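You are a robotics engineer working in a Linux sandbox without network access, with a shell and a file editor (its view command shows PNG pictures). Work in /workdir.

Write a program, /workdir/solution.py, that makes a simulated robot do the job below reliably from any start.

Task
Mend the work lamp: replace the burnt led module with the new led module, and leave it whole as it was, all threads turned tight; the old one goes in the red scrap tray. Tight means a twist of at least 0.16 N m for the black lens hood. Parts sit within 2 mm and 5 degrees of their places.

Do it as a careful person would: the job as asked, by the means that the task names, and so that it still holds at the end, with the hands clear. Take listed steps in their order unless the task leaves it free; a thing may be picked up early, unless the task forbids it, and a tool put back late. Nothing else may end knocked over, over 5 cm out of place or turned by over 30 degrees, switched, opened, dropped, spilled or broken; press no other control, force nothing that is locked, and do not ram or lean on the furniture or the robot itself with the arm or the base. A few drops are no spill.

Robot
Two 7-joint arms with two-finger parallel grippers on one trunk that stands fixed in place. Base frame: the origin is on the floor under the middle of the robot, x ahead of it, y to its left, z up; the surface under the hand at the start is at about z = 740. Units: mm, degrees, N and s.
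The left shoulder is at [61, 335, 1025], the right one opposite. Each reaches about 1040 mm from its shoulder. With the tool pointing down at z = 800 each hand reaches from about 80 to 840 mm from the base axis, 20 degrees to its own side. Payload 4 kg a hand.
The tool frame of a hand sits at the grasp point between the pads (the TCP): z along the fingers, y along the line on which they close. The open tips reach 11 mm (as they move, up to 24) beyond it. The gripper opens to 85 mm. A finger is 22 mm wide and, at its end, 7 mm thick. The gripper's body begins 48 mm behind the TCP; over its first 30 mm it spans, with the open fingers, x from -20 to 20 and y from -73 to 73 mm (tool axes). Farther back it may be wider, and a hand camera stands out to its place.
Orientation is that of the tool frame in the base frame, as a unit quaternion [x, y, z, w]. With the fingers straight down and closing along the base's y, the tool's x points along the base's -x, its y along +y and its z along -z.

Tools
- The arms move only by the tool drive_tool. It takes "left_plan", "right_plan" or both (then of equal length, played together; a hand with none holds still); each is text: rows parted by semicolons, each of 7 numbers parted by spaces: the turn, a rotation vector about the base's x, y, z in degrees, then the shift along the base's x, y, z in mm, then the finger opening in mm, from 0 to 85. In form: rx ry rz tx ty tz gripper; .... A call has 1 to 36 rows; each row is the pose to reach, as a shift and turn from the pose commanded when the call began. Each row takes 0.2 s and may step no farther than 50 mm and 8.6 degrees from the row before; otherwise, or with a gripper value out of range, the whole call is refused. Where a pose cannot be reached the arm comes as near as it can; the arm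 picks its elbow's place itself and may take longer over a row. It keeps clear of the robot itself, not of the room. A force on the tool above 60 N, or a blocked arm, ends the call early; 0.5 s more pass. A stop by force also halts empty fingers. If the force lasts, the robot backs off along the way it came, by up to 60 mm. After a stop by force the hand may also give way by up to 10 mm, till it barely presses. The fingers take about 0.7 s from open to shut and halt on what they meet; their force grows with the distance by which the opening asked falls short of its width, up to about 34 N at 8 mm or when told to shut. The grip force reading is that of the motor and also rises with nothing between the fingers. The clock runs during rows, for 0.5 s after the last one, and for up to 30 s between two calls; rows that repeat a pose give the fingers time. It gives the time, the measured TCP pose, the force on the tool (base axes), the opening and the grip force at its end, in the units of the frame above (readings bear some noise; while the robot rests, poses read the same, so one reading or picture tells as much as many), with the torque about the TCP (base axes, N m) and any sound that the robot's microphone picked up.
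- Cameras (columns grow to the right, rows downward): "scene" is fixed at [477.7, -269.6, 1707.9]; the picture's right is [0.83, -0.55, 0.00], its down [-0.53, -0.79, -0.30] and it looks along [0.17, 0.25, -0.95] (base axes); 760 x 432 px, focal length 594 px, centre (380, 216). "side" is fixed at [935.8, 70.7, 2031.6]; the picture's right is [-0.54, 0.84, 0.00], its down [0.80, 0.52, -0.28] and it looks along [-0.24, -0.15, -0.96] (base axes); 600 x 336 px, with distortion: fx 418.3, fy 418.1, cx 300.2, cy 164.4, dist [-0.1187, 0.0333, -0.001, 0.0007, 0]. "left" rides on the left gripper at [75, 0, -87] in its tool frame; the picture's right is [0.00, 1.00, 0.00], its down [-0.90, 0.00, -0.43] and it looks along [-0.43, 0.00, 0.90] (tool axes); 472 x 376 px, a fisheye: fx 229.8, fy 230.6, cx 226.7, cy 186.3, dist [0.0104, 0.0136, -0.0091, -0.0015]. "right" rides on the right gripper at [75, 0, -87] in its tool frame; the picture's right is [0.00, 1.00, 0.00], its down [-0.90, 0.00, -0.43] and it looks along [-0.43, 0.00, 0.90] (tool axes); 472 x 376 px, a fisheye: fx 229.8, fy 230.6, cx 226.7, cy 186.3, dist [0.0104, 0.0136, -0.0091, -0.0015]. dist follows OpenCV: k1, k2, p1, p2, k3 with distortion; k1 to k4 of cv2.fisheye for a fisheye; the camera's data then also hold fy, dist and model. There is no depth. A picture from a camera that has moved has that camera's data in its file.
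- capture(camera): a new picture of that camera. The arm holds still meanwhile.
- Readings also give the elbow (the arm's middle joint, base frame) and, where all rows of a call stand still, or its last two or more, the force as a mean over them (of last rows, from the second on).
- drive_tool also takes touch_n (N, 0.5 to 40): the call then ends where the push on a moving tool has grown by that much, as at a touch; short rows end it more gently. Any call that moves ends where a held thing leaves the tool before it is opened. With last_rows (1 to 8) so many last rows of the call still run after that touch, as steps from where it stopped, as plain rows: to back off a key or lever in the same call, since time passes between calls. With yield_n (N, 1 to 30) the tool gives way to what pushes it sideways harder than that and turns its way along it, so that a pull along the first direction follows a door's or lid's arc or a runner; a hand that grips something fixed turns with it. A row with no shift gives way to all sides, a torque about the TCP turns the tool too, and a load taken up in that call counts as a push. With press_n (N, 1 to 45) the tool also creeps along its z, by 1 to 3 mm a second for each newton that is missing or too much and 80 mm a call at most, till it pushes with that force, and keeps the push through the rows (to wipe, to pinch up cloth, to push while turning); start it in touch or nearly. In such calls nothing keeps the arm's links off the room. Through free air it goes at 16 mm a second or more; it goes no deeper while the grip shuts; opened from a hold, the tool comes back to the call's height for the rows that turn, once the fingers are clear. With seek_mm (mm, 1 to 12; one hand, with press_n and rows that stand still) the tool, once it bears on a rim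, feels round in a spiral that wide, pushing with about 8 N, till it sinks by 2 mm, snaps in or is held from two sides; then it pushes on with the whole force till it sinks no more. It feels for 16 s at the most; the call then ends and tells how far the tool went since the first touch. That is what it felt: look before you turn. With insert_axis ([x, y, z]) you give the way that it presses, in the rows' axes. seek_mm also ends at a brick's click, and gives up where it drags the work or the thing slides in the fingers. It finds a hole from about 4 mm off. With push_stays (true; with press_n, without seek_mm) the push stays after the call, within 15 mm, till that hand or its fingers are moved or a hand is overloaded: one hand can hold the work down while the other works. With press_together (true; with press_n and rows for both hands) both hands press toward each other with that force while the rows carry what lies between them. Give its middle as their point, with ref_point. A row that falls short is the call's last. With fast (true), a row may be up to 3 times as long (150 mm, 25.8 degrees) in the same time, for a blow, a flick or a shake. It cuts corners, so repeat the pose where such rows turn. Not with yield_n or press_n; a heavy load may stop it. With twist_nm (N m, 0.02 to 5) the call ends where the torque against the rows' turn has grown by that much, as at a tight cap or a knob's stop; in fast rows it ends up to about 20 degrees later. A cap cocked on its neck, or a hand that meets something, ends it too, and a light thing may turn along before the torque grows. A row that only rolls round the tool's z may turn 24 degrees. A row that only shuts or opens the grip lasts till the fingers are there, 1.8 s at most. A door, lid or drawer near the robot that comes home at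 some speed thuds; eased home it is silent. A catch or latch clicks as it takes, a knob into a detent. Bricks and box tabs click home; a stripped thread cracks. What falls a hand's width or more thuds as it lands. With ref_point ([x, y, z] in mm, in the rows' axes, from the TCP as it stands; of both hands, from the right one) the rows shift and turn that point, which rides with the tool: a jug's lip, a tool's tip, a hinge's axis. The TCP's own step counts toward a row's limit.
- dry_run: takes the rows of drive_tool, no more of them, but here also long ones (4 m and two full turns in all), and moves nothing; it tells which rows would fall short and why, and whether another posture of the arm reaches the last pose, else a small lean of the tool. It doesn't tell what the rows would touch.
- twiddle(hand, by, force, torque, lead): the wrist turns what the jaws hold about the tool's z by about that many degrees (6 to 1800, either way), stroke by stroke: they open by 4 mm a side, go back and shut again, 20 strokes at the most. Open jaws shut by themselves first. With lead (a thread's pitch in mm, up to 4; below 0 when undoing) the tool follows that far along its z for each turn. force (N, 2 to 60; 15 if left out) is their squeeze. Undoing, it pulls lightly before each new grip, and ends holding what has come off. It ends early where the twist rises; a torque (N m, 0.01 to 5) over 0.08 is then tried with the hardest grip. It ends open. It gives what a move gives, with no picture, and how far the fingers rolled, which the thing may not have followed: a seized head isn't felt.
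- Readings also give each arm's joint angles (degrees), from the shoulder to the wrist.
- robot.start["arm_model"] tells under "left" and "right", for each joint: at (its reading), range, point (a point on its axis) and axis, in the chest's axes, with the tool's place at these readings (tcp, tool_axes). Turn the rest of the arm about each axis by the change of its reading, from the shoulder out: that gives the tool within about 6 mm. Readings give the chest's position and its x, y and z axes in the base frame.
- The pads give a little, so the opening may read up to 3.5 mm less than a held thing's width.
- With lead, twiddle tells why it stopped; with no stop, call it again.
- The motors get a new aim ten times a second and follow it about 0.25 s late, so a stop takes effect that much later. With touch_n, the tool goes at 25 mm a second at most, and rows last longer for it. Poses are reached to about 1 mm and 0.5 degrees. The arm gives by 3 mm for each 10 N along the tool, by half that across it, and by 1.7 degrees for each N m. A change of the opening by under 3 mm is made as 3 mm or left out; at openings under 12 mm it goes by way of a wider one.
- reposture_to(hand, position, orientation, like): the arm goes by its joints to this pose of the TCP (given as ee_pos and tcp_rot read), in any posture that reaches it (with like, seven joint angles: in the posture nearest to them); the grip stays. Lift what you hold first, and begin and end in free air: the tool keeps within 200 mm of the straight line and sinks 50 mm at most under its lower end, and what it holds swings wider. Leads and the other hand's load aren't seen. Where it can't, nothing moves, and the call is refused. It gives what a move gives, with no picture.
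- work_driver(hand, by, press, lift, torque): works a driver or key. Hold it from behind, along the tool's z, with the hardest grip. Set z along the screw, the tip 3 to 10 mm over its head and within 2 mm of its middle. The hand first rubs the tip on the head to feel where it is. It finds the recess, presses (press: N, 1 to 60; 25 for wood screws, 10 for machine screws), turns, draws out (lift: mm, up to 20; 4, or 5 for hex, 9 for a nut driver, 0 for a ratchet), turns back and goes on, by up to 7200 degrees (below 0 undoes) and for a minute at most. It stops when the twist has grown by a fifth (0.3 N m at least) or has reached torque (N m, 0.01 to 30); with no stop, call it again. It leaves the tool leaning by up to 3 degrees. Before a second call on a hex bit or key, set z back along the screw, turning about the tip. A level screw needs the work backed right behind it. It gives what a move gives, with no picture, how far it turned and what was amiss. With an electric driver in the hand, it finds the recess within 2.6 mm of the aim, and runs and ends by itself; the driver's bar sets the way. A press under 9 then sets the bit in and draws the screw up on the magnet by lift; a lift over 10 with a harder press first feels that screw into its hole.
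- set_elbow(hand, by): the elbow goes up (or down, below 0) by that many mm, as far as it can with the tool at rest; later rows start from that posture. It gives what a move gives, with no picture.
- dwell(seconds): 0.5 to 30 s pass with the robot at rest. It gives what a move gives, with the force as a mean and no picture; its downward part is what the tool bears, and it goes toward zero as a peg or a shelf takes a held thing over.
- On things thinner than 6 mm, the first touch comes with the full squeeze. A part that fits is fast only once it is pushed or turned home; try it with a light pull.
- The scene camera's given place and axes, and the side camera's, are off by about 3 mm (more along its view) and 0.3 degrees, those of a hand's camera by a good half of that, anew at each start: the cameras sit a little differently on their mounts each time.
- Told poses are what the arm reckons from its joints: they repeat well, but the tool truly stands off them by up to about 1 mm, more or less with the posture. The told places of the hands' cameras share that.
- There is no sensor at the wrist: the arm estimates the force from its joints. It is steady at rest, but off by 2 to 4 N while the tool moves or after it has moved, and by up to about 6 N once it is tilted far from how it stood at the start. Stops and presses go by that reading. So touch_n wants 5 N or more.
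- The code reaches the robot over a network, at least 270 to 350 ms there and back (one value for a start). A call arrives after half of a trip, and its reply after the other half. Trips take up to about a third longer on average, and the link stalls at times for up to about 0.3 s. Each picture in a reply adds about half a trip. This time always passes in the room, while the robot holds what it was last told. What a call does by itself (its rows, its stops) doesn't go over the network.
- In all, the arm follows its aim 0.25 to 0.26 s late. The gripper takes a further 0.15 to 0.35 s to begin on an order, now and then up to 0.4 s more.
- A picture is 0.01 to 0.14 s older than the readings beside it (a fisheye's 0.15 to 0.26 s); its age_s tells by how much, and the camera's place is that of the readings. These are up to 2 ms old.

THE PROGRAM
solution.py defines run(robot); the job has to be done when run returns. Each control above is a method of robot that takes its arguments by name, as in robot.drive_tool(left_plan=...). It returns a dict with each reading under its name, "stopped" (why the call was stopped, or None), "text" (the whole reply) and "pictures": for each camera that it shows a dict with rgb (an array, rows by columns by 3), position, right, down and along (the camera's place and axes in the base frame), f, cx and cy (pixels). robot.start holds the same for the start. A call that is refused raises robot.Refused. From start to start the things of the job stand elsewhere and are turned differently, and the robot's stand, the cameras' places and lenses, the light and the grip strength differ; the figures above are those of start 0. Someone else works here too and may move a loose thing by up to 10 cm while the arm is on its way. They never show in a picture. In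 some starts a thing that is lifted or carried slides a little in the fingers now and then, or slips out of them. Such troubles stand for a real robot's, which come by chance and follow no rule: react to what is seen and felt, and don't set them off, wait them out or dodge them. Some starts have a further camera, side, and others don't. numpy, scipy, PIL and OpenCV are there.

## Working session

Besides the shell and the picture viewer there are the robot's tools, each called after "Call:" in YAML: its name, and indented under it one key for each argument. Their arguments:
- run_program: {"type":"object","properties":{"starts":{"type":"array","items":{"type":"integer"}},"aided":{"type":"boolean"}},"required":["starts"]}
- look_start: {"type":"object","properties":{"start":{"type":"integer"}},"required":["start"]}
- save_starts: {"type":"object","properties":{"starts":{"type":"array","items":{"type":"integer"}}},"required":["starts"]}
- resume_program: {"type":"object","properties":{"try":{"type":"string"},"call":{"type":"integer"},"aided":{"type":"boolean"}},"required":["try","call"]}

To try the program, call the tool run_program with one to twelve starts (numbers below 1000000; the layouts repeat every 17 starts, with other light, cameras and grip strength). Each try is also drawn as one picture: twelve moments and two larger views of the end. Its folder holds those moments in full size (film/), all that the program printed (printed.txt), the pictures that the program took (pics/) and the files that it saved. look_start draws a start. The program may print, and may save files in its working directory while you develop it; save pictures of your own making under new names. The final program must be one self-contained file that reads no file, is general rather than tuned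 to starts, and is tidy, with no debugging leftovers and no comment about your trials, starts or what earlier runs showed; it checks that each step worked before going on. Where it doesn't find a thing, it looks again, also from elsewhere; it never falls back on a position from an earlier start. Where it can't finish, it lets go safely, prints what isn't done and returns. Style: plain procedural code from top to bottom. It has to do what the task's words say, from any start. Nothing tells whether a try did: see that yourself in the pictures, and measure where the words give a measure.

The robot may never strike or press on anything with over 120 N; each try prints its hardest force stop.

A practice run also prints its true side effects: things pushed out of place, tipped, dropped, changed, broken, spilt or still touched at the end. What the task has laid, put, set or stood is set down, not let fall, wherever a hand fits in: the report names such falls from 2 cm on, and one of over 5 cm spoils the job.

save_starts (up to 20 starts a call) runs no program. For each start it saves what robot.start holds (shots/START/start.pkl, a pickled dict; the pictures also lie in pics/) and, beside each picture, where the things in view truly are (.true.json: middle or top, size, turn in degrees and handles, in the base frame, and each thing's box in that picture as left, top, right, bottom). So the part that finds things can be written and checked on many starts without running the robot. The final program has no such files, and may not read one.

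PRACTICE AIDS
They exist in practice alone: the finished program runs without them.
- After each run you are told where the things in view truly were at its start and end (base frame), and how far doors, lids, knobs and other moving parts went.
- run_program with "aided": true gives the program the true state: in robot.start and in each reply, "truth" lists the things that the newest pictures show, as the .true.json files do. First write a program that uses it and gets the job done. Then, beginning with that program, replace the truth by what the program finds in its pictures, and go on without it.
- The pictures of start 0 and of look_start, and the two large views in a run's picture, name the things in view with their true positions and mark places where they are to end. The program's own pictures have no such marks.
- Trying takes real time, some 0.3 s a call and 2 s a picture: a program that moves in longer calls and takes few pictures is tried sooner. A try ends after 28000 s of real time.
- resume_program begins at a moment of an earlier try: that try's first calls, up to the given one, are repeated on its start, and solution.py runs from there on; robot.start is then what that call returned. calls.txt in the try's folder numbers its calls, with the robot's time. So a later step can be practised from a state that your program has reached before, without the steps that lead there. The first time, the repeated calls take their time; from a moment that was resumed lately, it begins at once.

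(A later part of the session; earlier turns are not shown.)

View /workdir/dev/m.png

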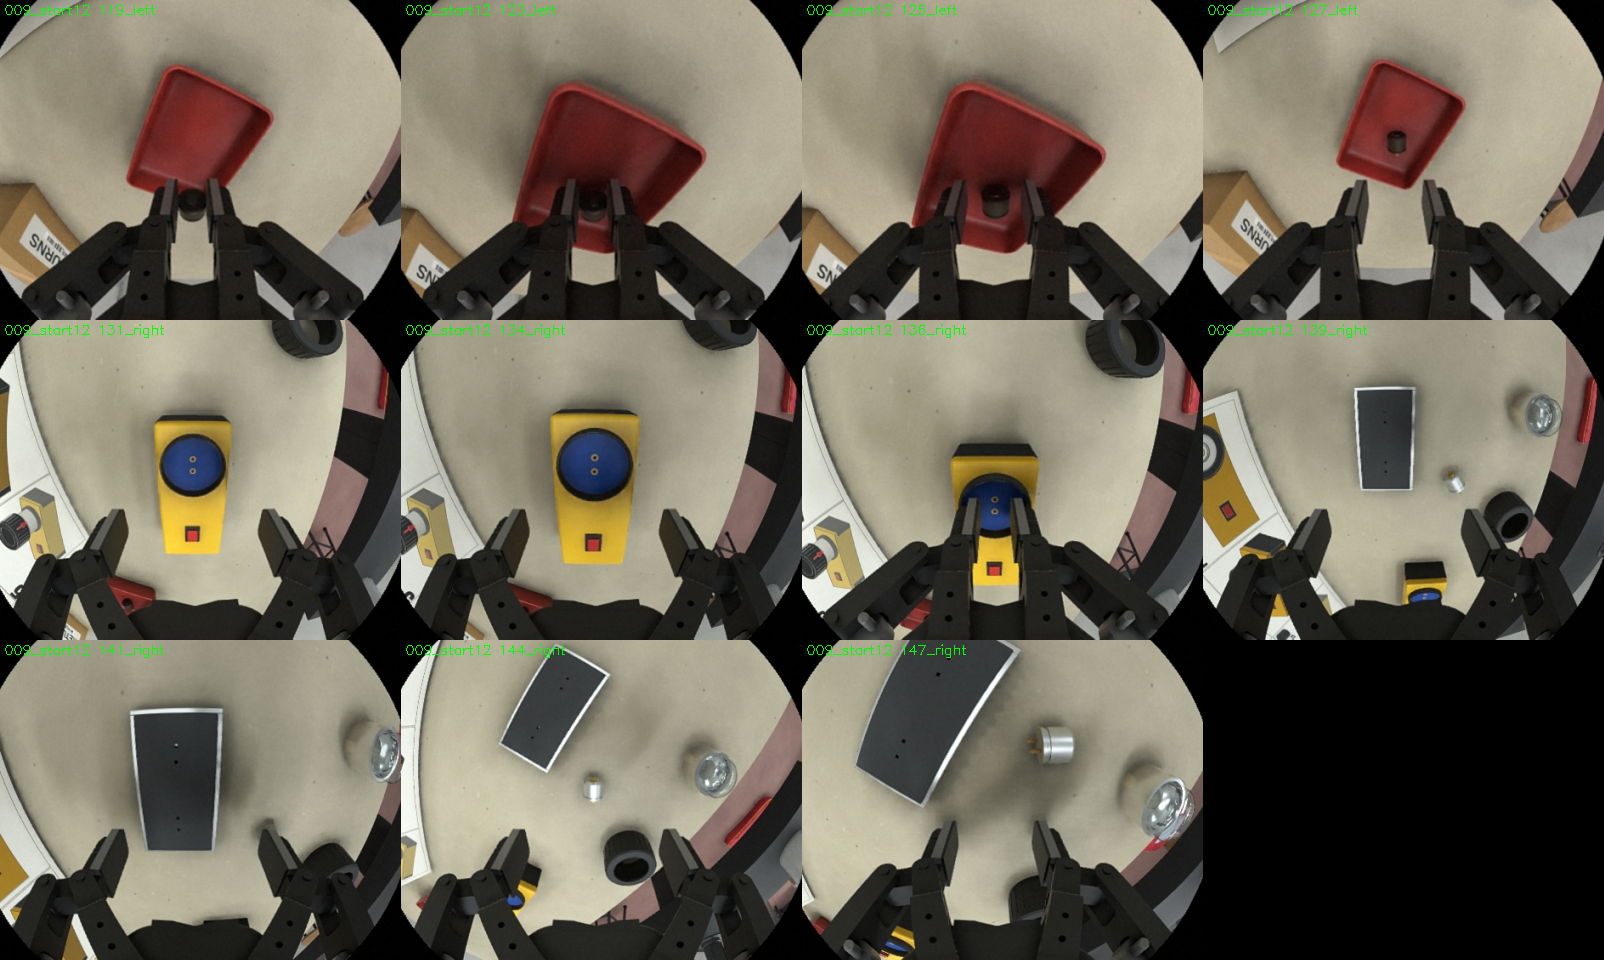

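View /workdir/dev/m2.png

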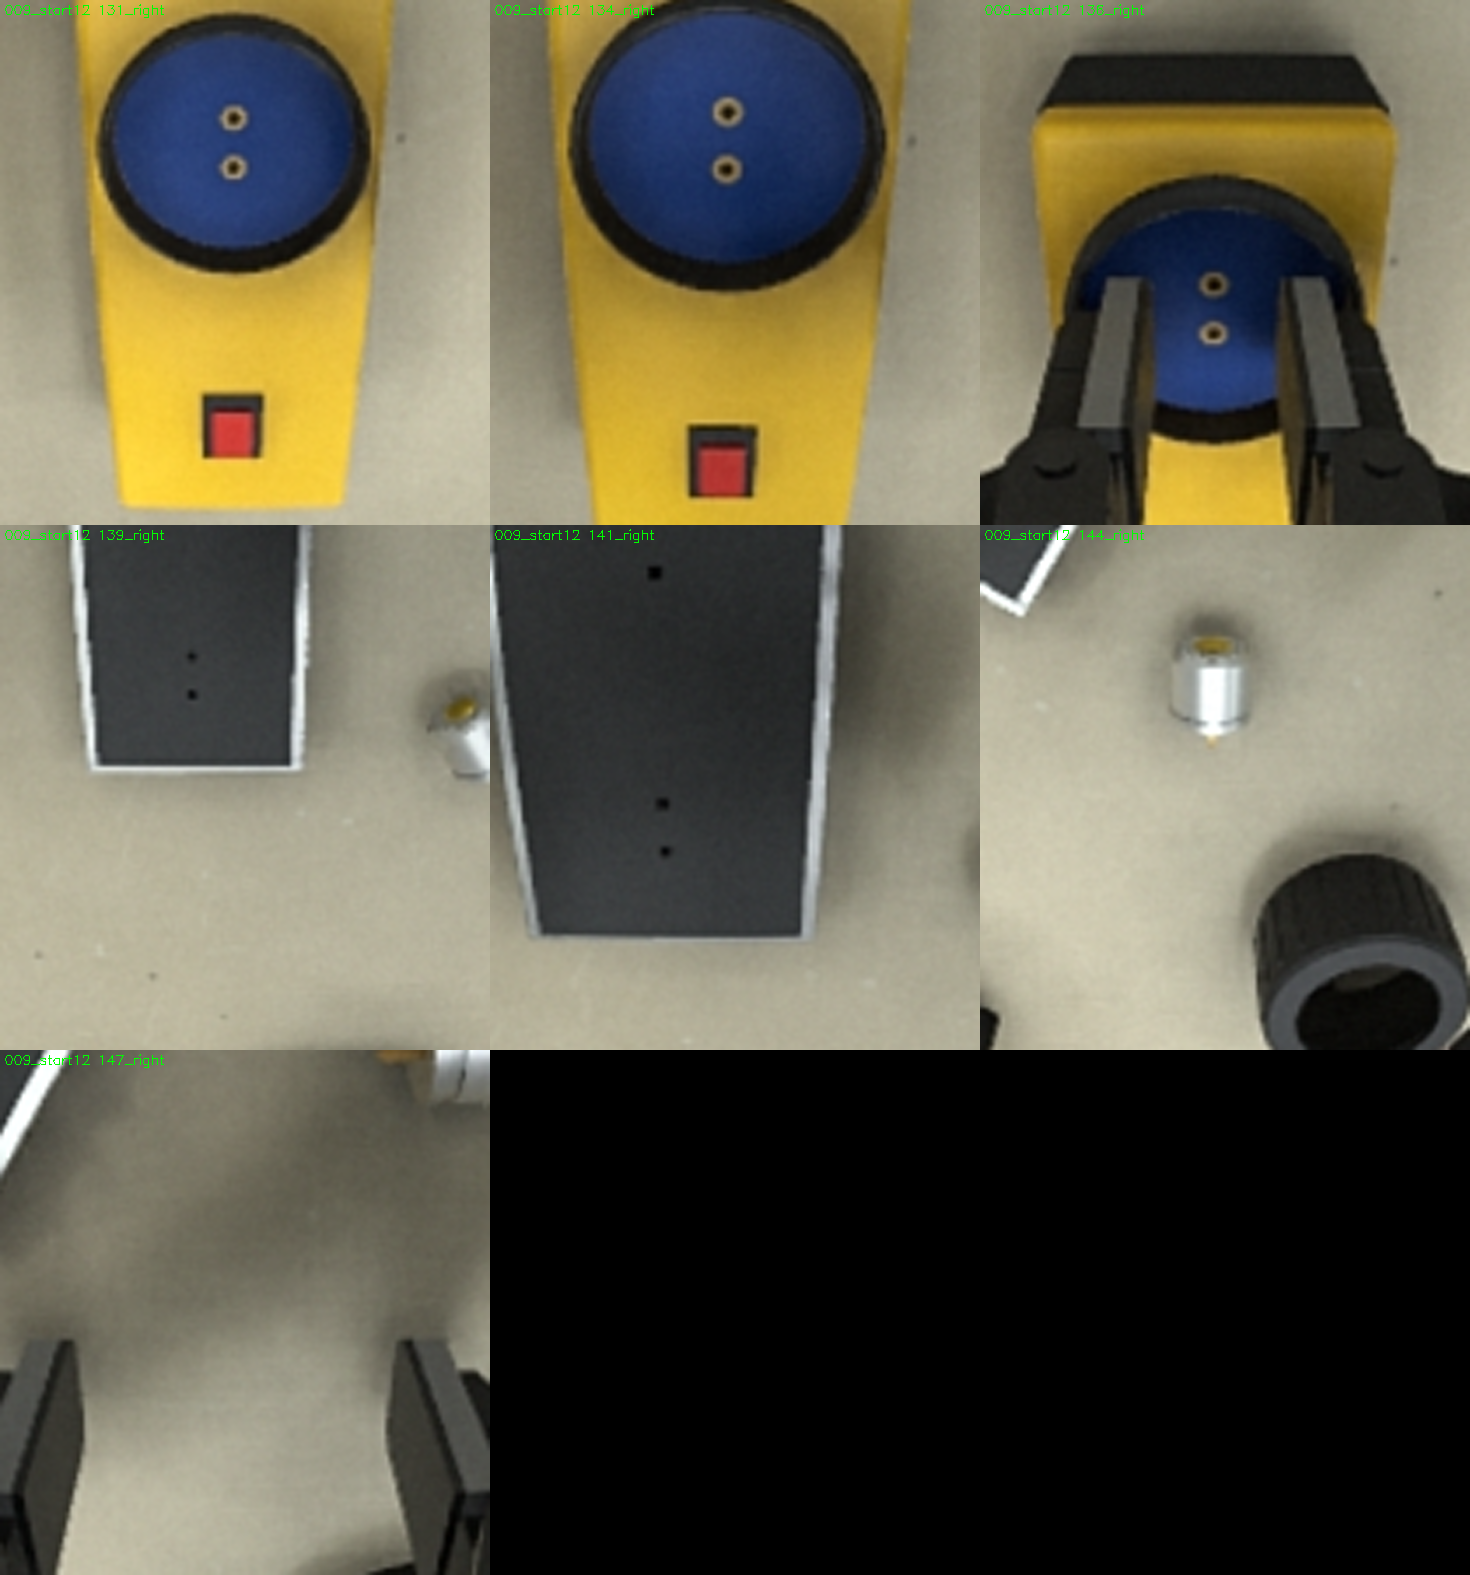

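```bash
cd /workdir; cat > dev/cam.py <<'E'
import numpy as np, cv2, json
def load(path):
    c = json.load(open(path[:-4]+'.json'))
    c = {k: (np.array(v) if isinstance(v, list) else v) for k, v in c.items()}
    c['rgb'] = cv2.imread(path)[:, :, ::-1].copy()
    return c
def axes(c): return np.array([c['right'], c['down'], c['along']], float)
def project(c, P):
    q = (np.asarray(P, float)-c['position'])@axes(c).T
    x, y, z = q[..., 0], q[..., 1], q[..., 2]
    if c.get('model') == 'fisheye':
        r = np.hypot(x, y)+1e-9; t = np.arctan2(r, z); k = c['dist']; t2 = t*t
        s = t*(1+t2*(k[0]+t2*(k[1]+t2*(k[2]+t2*k[3]))))/r
        u, v = x*s, y*s
    else:
        z = np.maximum(z, 1); u, v = x/z, y/z
        if 'dist' in c:
            k1, k2, p1, p2, k3 = c['dist']; r2 = u*u+v*v; s = 1+r2*(k1+r2*(k2+r2*k3))
            u, v = u*s+2*p1*u*v+p2*(r2+2*u*u), v*s+p1*(r2+2*v*v)+2*p2*u*v
    return np.stack([c['cx']+c['f']*u, c['cy']+c.get('fy', c['f'])*v], -1)
def ray(c, uv):
    uv = np.asarray(uv, float)
    u = (uv[..., 0]-c['cx'])/c['f']; v = (uv[..., 1]-c['cy'])/c.get('fy', c['f'])
    d = np.hypot(u, v)+1e-9; t = d.copy(); k = c['dist']
    for _ in range(6):
        t2 = t*t; t = d/(1+t2*(k[0]+t2*(k[1]+t2*(k[2]+t2*k[3]))))
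    return np.stack([u/d*np.sin(t), v/d*np.sin(t), np.cos(t)], -1)@axes(c)
def hit(c, uv, z):
    d = ray(c, uv); return c['position']+d*((z-c['position'][2])/d[..., 2])[..., None]
def ortho(c, centre, half, res, z):
    g = np.arange(-half, half+1e-6, res)
    X, Y = np.meshgrid(centre[0]+g, centre[1]+g, indexing='ij')
    uv = project(c, np.stack([X, Y, np.full_like(X, z)], -1)).astype(np.float32)
    return cv2.remap(c['rgb'], uv[..., 0], uv[..., 1], cv2.INTER_CUBIC)
E
cat > dev/g1.py <<'E'
from cam import *
P='/workdir/runs/009_start12/pics/'
ims=[]
for n in ('131','134','136'):
    c=load(P+n+'_right.png')
    row=[]
    for z in (782,790):
        o=ortho(c,(502,-34),40,0.16,z)[:,:,::-1].copy()
        for r in (22,24,26): cv2.circle(o,(250,250),int(r/0.16),(0,255,0),1)
        row.append(o)
    ims.append(np.vstack(row))
    o=ortho(c,(502,-34),12,0.1,782).astype(float)
    m=(o[...,0]-o[...,2]>0).astype(np.uint8)
    n_,l,st,ce=cv2.connectedComponentsWithStats(m)
    print(n,c['position'],[(np.round(x[::-1]*0.1-12,2),s[2]*0.1) for x,s in zip(ce[1:],st[1:])])
cv2.imwrite('/workdir/dev/m.png',np.hstack(ims))
E
cd dev; python3 g1.py
```

```text
131 [501.8 -92.5 925. ] [(array([ 0.22, -5.79]), np.float64(4.4)), (array([0.26, 4.42]), np.float64(4.6000000000000005))]
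134 [502.1 -82.4 907.3] [(array([-0.07, -5.66]), np.float64(4.5)), (array([-0.  ,  4.58]), np.float64(4.9))]
136 [ 502.  -110.9  898.9] [(array([-11.64,   4.58]), np.float64(16.3)), (array([ 0.23, -4.18]), np.float64(4.6000000000000005)), (array([0.29, 6.02]), np.float64(4.5)), (array([11.67,  4.55]), np.float64(16.3))]
```

View /workdir/dev/m.png

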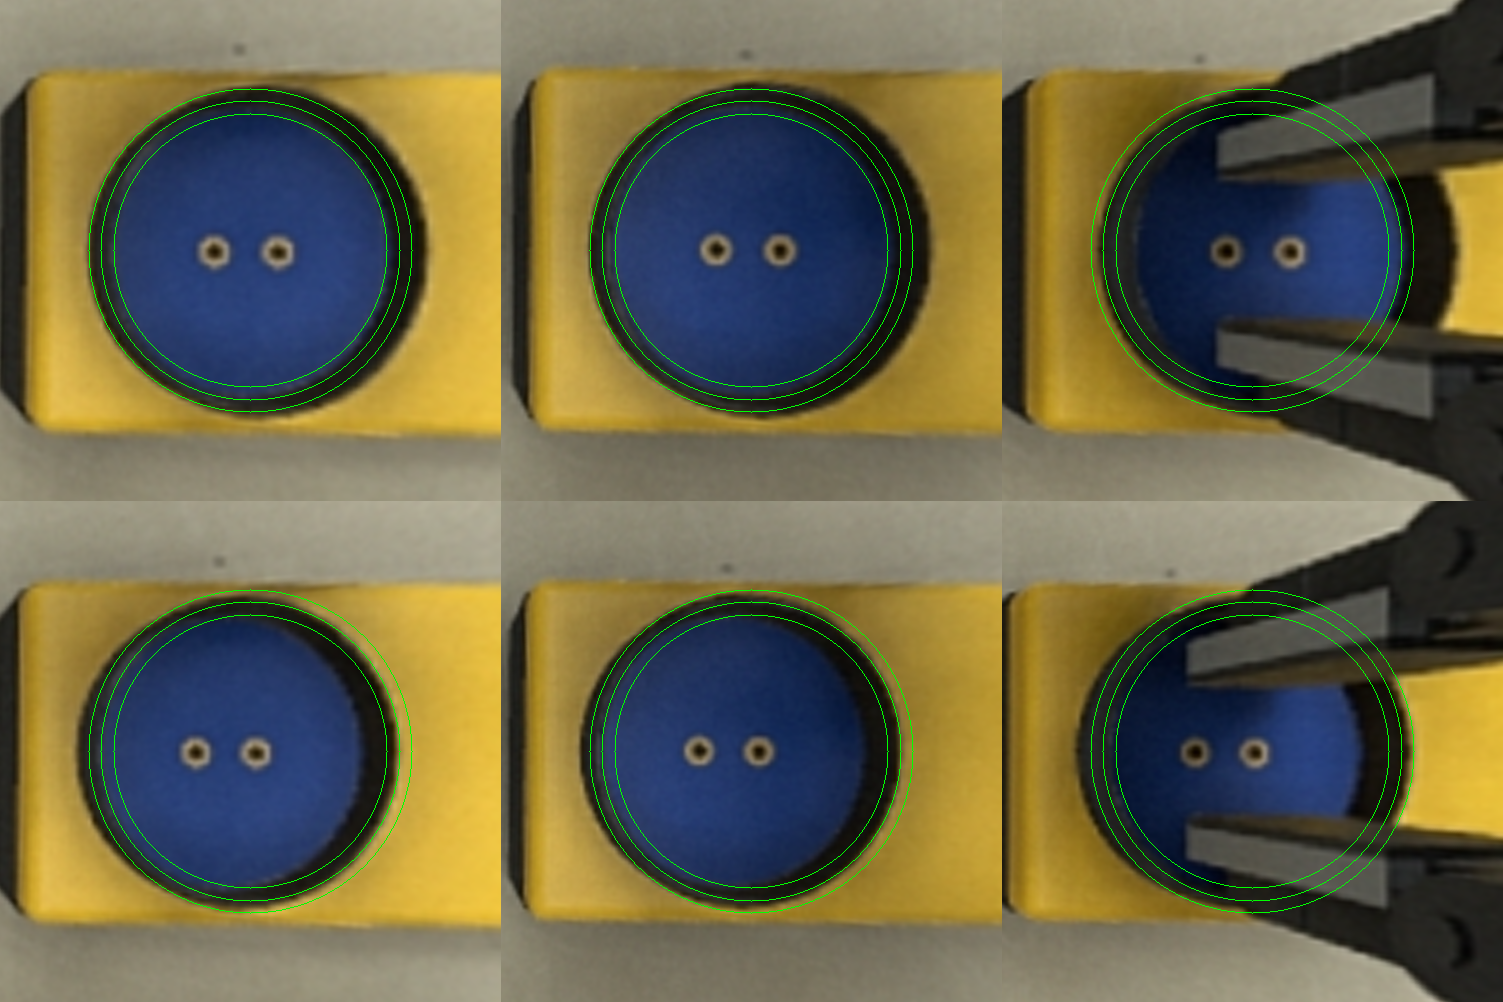

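```bash
cd /workdir/dev; cat > g2.py <<'E'
from cam import *
import pickle
from scipy.spatial.transform import Rotation as Rot
ims=[]
for s,h in ((0,'right'),(1,'right'),(3,'left'),(5,'right')):
    d=pickle.load(open(f'../shots/{s}/start.pkl','rb')); c=d['pictures'][h]
    R=Rot.from_quat(d[h+'_tcp_rot']); p=np.array(d[h+'_ee_pos'])
    print(R.inv().apply(c['position']-p), R.inv().apply(c['along']),c['cx'],c['cy'])
    k=5
    im=cv2.resize((255*(c['rgb'][:,:,::-1]/255.)**0.6).astype(np.uint8),None,fx=k,fy=k,interpolation=cv2.INTER_CUBIC)
    for sx in (-11,11):
        for y in (-49.5,-42.5,42.5,49.5):
            for z in (11,-26.5):
                u=project(c,p+R.apply([sx,y,z])); cv2.circle(im,tuple(int(x) for x in (u+.5)*k),3,(0,0,255),-1)
    ims.append(im[205*k:345*k,70*k:380*k])
cv2.imwrite('m.png',np.vstack(ims[:2]))
cv2.imwrite('m2.png',np.vstack(ims[2:]))
E
python3 g2.py
```

```text
[ 7.47002506e+01 -5.05997494e-02 -8.74000000e+01] [-4.2999954e-01 -6.5999954e-04  9.0280000e-01] 226.7 186.3
[ 75.02569955  -0.2497743  -87.5502257 ] [-4.29596878e-01  5.39003122e-04  9.02960997e-01] 226.7 186.3
[ 75.1  -0.2 -87.7] [-4.301e-01  6.000e-04  9.028e-01] 226.7 186.3
[ 74.5   0.4 -87.2] [-0.4309 -0.0016  0.9024] 226.7 186.3
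```

View /workdir/dev/m.png

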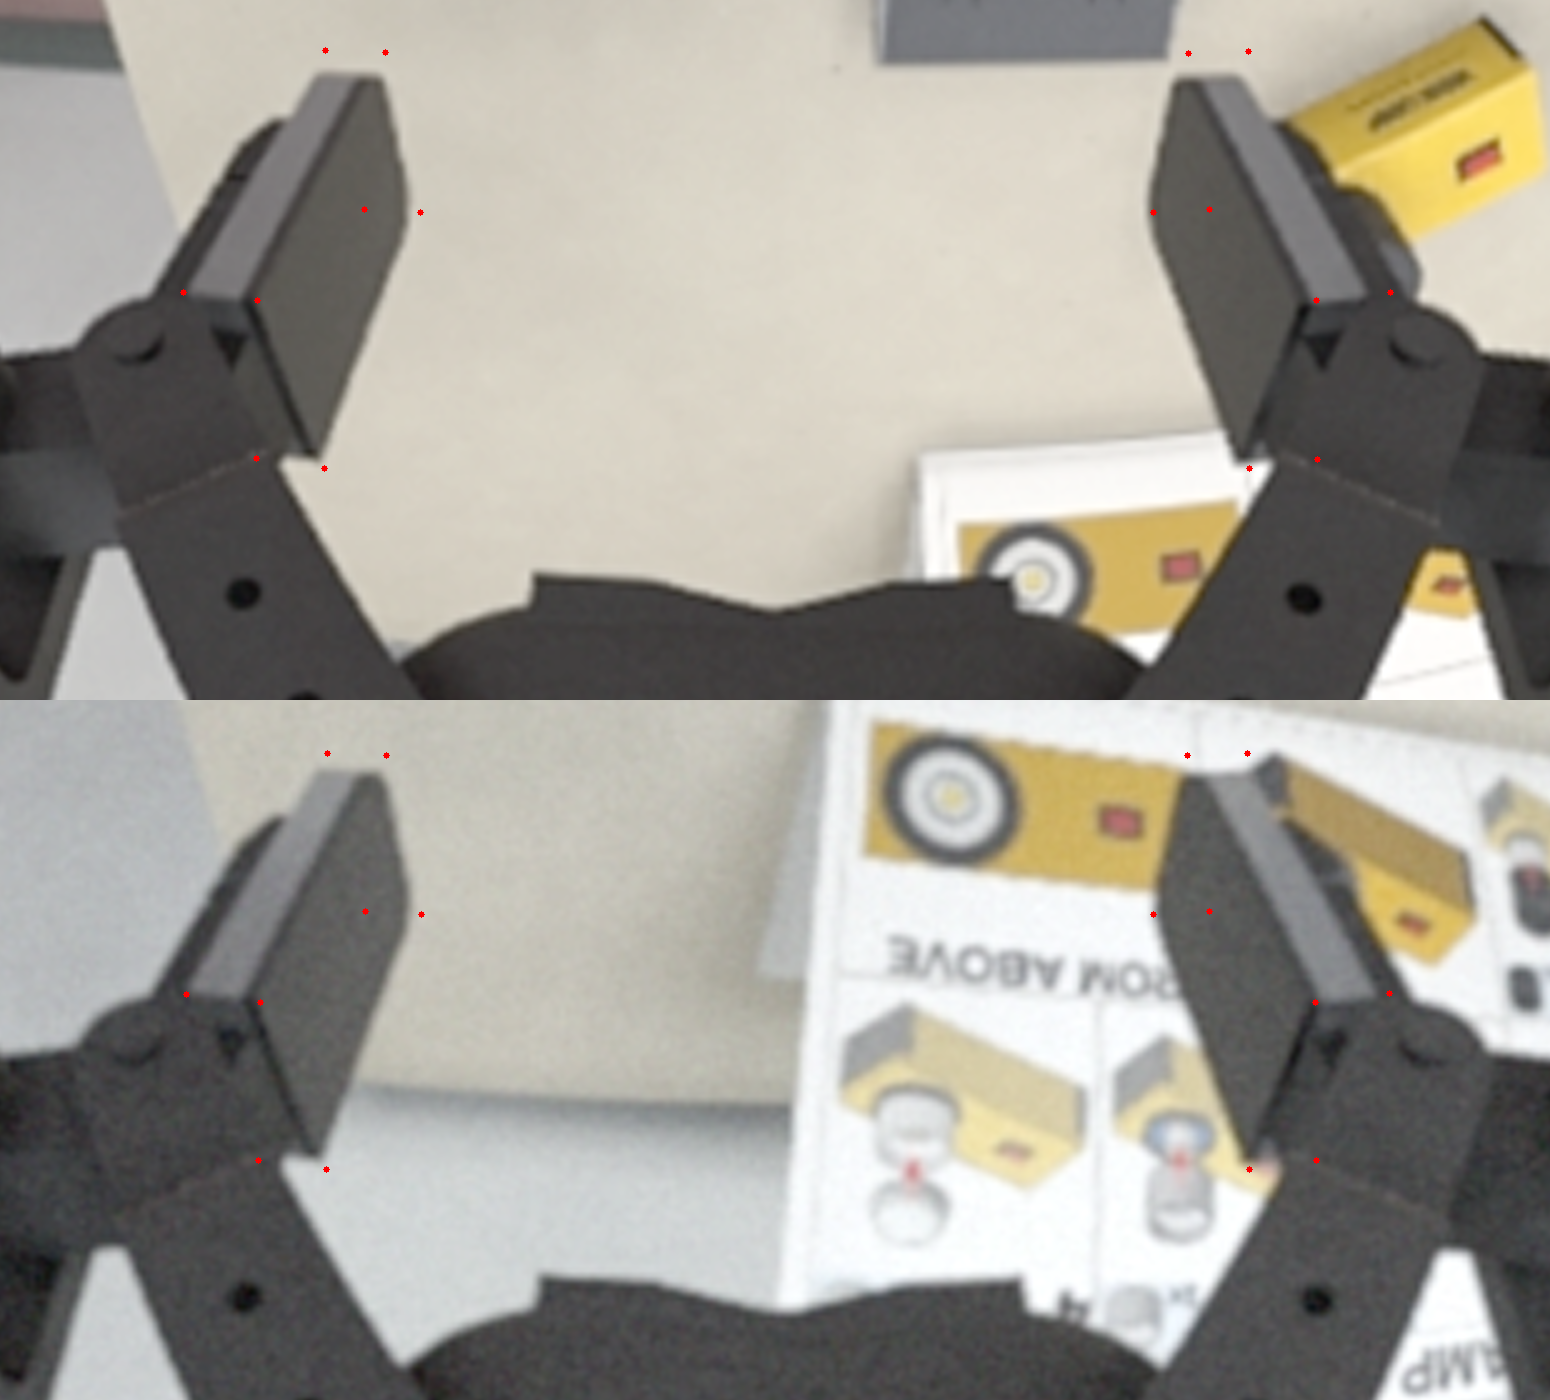

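```bash
cd /workdir/dev; cat > g3.py <<'E'
from cam import *
import pickle
from scipy.ndimage import map_coordinates, gaussian_filter1d
np.set_printoptions(precision=2,suppress=True,linewidth=200)
pics=[]
for s in range(17):
    d=pickle.load(open(f'../shots/{s}/start.pkl','rb'))
    for h in ('left','right'): pics.append(d['pictures'][h])
# segments (5x crop coords) dark on the left of direction
def P(x,y): return np.array([x/5+70-.5,y/5+205-.5])
segs={'Ltip':(P(330,74),P(370,75)),'Lend':(P(386,100),P(402,170)),'Lin':(P(398,250),P(335,420)),'Llink':(P(295,490),P(380,630)),'Lpalm':(P(550,574),P(630,580)),
      'Rtip':(P(1190,76),P(1230,76)),'Rend':(P(1155,170),P(1172,100)),'Rin':(P(1225,420),P(1160,250)),'Rlink':(P(1172,630),P(1258,490)),'Rpalm':(P(910,582),P(995,576))}
out=[]
for c in pics:
    g=c['rgb'].astype(float).mean(2); row=[]
    for n,(a,b) in segs.items():
        t=(b-a)/np.linalg.norm(b-a); nrm=np.array([t[1],-t[0]])
        o=np.arange(-6,6.01,.1); es=[]
        for f in np.linspace(0,1,7):
            q=a+(b-a)*f+o[:,None]*nrm
            v=map_coordinates(g,[q[:,1],q[:,0]],order=1); dv=gaussian_filter1d(v,8,order=1)
            es.append(o[np.argmax(dv)])
        row.append(np.median(es))
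    out.append(row)
out=np.array(out); print(list(segs)); print(out); print(np.median(out,0)); print(out.std(0))
E
python3 g3.py
```

```text
['Ltip', 'Lend', 'Lin', 'Llink', 'Lpalm', 'Rtip', 'Rend', 'Rin', 'Rlink', 'Rpalm']
[[ 1.3  4.1  3.2  5.2  4.4  1.6 -0.7 -1.6 -0.7  4.4]
 [ 0.2  0.6  0.2 -0.7  0.3  0.2  0.7  0.8 -0.3  0.2]
 [ 1.9 -1.3 -2.4 -3.1  2.8  2.7  2.2  1.3  2.8  2.8]
 [ 0.6  0.8  0.3 -0.6 -0.1  0.7 -0.5 -0.5 -2.6 -0.4]
 [ 3.2  2.2  0.9  1.   0.7  3.3 -4.1 -5.  -2.1  0.7]
 [-0.5  1.8  2.1 -0.7 -2.7 -0.4 -2.9 -2.1 -2.2 -2.6]
 [ 3.4  0.3 -1.8 -1.9  2.2  4.1 -0.7 -2.4 -2.9  2.2]
 [-2.8 -1.4 -0.  -4.7 -4.6 -2.3 -0.5  1.3 -3.7 -4.4]
 [ 1.8  1.6  0.2  3.1  4.   0.1  1.   0.4  2.4  4.2]
 [-1.  -2.7 -1.7  1.1 -1.  -1.1 -4.4 -2.7 -0.5  3.2]
 [-0.4  0.7 -1.  -2.  -0.1  2.2 -2.7 -3.4 -5.  -0. ]
 [-2.9 -1.4  0.3 -0.1  3.2 -4.2 -2.1  0.3 -0.5  2. ]
 [ 2.   2.   0.5  2.5  3.2  1.8  0.3 -0.4 -0.   3.1]
 [ 0.7  0.4 -0.1 -1.2 -0.7  0.5 -0.4 -0.3 -3.1 -0.7]
 [ 0.3  0.7  0.6 -1.7 -1.8  0.4 -1.7 -1.6 -4.7 -1.7]
 [-1.4 -1.4 -0.9 -4.2 -2.7 -1.3  1.3  2.6 -0.9 -2.5]
 [ 4.4 -1.8 -4.4 -4.1  3.4  4.7  1.6 -0.6  0.3  3.8]
 [ 2.   1.2  0.1 -0.9  0.3  2.2 -1.7 -2.3 -4.7  0.3]
 [-0.6  2.   2.5 -0.  -3.8 -0.4 -4.4 -4.1 -1.9 -3.8]
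 [ 0.1 -1.2 -1.2 -4.5 -2.2  0.6  0.2  0.4 -2.7 -2. ]
 [ 2.2  3.7  1.9 -2.8 -1.2  2.3  1.8  0.5  4.3 -1.4]
 [ 2.   1.3  0.1 -1.  -0.2  2.1 -2.6 -3.2 -0.4 -0.6]
 [ 4.   3.2  0.8 -1.7 -0.   4.6  2.7 -0.1  5.3  1.5]
 [-0.6  1.3  1.5 -0.4 -2.1 -2.6 -1.1 -1.3 -4.7  0.5]
 [-3.3 -1.6  0.5  1.7 -0.2 -2.8 -2.5 -0.2  1.1 -1.3]
 [-2.7 -0.8  1.2 -5.1 -2.1 -2.3 -3.9 -2.  -1.6  0.8]
 [ 0.1 -0.4 -0.6 -3.3 -1.6 -0.1 -0.2  0.3 -2.9 -1.4]
 [-4.1 -1.5  0.8 -3.5  0.8 -4.  -2.3  0.7 -1.9  1.4]
 [ 0.6  1.1  0.8 -2.3 -3.3  1.3 -3.9 -4.1 -0.5 -3.1]
 [-2.  -1.6  0.1  3.4  0.7 -1.6 -3.1 -1.9 -3.4 -1.5]
 [ 3.1  0.1 -1.4 -3.  -0.4  3.4 -2.3 -3.9 -2.7 -0.1]
 [ 2.   1.8  0.6  2.4  2.3  2.  -0.4 -1.3 -2.1  2.5]
 [ 3.7  0.9 -1.6  2.   5.   4.2  1.4 -0.5  2.4  5.1]
 [ 1.9  1.8  0.4  2.3  3.5  2.6 -0.2 -1.6 -0.6  3.5]]
[ 0.6   0.7   0.25 -0.95 -0.1   0.65 -0.7  -0.95 -1.75  0.25]
[2.19 1.67 1.45 2.58 2.47 2.38 1.98 1.77 2.48 2.45]
```

Call:
save_starts:
  starts: [17,18,19,20,21,22,23,24,25,26,27,28,29,30,31,32,33,34,35,36]

```text
shots/17: start.pkl, pics/000_scene.true.json, pics/000_right.true.json, pics/000_left.true.json, pics/000_side.true.json
shots/18: start.pkl, pics/000_scene.true.json, pics/000_right.true.json, pics/000_left.true.json, pics/000_side.true.json
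shots/19: start.pkl, pics/000_scene.true.json, pics/000_right.true.json, pics/000_left.true.json, pics/000_side.true.json
shots/20: start.pkl, pics/000_scene.true.json, pics/000_right.true.json, pics/000_left.true.json, pics/000_side.true.json
shots/21: start.pkl, pics/000_scene.true.json, pics/000_right.true.json, pics/000_left.true.json, pics/000_side.true.json
shots/22: start.pkl, pics/000_scene.true.json, pics/000_right.true.json, pics/000_left.true.json, pics/000_side.true.json
shots/23: start.pkl, pics/000_scene.true.json, pics/000_right.true.json, pics/000_left.true.json, pics/000_side.true.json
shots/24: start.pkl, pics/000_scene.true.json, pics/000_right.true.json, pics/000_left.true.json, pics/000_side.true.json
shots/25: start.pkl, pics/000_scene.true.json, pics/000_right.true.json, pics/000_left.true.json, pics/000_side.true.json
shots/26: start.pkl, pics/000_scene.true.json, pics/000_right.true.json, pics/000_left.true.json, pics/000_side.true.json
shots/27: start.pkl, pics/000_scene.true.json, pics/000_right.true.json, pics/000_left.true.json, pics/000_side.true.json
shots/28: start.pkl, pics/000_scene.true.json, pics/000_right.true.json, pics/000_left.true.json, pics/000_side.true.json
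shots/29: start.pkl, pics/000_scene.true.json, pics/000_right.true.json, pics/000_left.true.json, pics/000_side.true.json
shots/30: start.pkl, pics/000_scene.true.json, pics/000_right.true.json, pics/000_left.true.json, pics/000_side.true.json
shots/31: start.pkl, pics/000_scene.true.json, pics/000_right.true.json, pics/000_left.true.json, pics/000_side.true.json
shots/32: start.pkl, pics/000_scene.true.json, pics/000_right.true.json, pics/000_left.true.json, pics/000_side.true.json
shots/33: start.pkl, pics/000_scene.true.json, pics/000_right.true.json, pics/000_left.true.json, pics/000_side.true.json
shots/34: start.pkl, pics/000_scene.true.json, pics/000_right.true.json, pics/000_left.true.json, pics/000_side.true.json
shots/35: start.pkl, pics/000_scene.true.json, pics/000_right.true.json, pics/000_left.true.json, pics/000_side.true.json
shots/36: start.pkl, pics/000_scene.true.json, pics/000_right.true.json, pics/000_left.true.json, pics/000_side.true.json
```

Call:
save_starts:
  starts: [37,38,39,40,41,42,43,44,45,46,47,48,49,50,51,52,53,54,55,56]

```text
shots/37: start.pkl, pics/000_scene.true.json, pics/000_right.true.json, pics/000_left.true.json, pics/000_side.true.json
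shots/38: start.pkl, pics/000_scene.true.json, pics/000_right.true.json, pics/000_left.true.json, pics/000_side.true.json
shots/39: start.pkl, pics/000_scene.true.json, pics/000_right.true.json, pics/000_left.true.json, pics/000_side.true.json
shots/40: start.pkl, pics/000_scene.true.json, pics/000_right.true.json, pics/000_left.true.json, pics/000_side.true.json
shots/41: start.pkl, pics/000_scene.true.json, pics/000_right.true.json, pics/000_left.true.json, pics/000_side.true.json
shots/42: start.pkl, pics/000_scene.true.json, pics/000_right.true.json, pics/000_left.true.json, pics/000_side.true.json
shots/43: start.pkl, pics/000_scene.true.json, pics/000_right.true.json, pics/000_left.true.json, pics/000_side.true.json
shots/44: start.pkl, pics/000_scene.true.json, pics/000_right.true.json, pics/000_left.true.json, pics/000_side.true.json
shots/45: start.pkl, pics/000_scene.true.json, pics/000_right.true.json, pics/000_left.true.json, pics/000_side.true.json
shots/46: start.pkl, pics/000_scene.true.json, pics/000_right.true.json, pics/000_left.true.json, pics/000_side.true.json
shots/47: start.pkl, pics/000_scene.true.json, pics/000_right.true.json, pics/000_left.true.json, pics/000_side.true.json
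shots/48: start.pkl, pics/000_scene.true.json, pics/000_right.true.json, pics/000_left.true.json, pics/000_side.true.json
shots/49: start.pkl, pics/000_scene.true.json, pics/000_right.true.json, pics/000_left.true.json, pics/000_side.true.json
shots/50: start.pkl, pics/000_scene.true.json, pics/000_right.true.json, pics/000_left.true.json, pics/000_side.true.json
shots/51: start.pkl, pics/000_scene.true.json, pics/000_right.true.json, pics/000_left.true.json, pics/000_side.true.json
shots/52: start.pkl, pics/000_scene.true.json, pics/000_right.true.json, pics/000_left.true.json, pics/000_side.true.json
shots/53: start.pkl, pics/000_scene.true.json, pics/000_right.true.json, pics/000_left.true.json, pics/000_side.true.json
shots/54: start.pkl, pics/000_scene.true.json, pics/000_right.true.json, pics/000_left.true.json, pics/000_side.true.json
shots/55: start.pkl, pics/000_scene.true.json, pics/000_right.true.json, pics/000_left.true.json, pics/000_side.true.json
shots/56: start.pkl, pics/000_scene.true.json, pics/000_right.true.json, pics/000_left.true.json, pics/000_side.true.json
```

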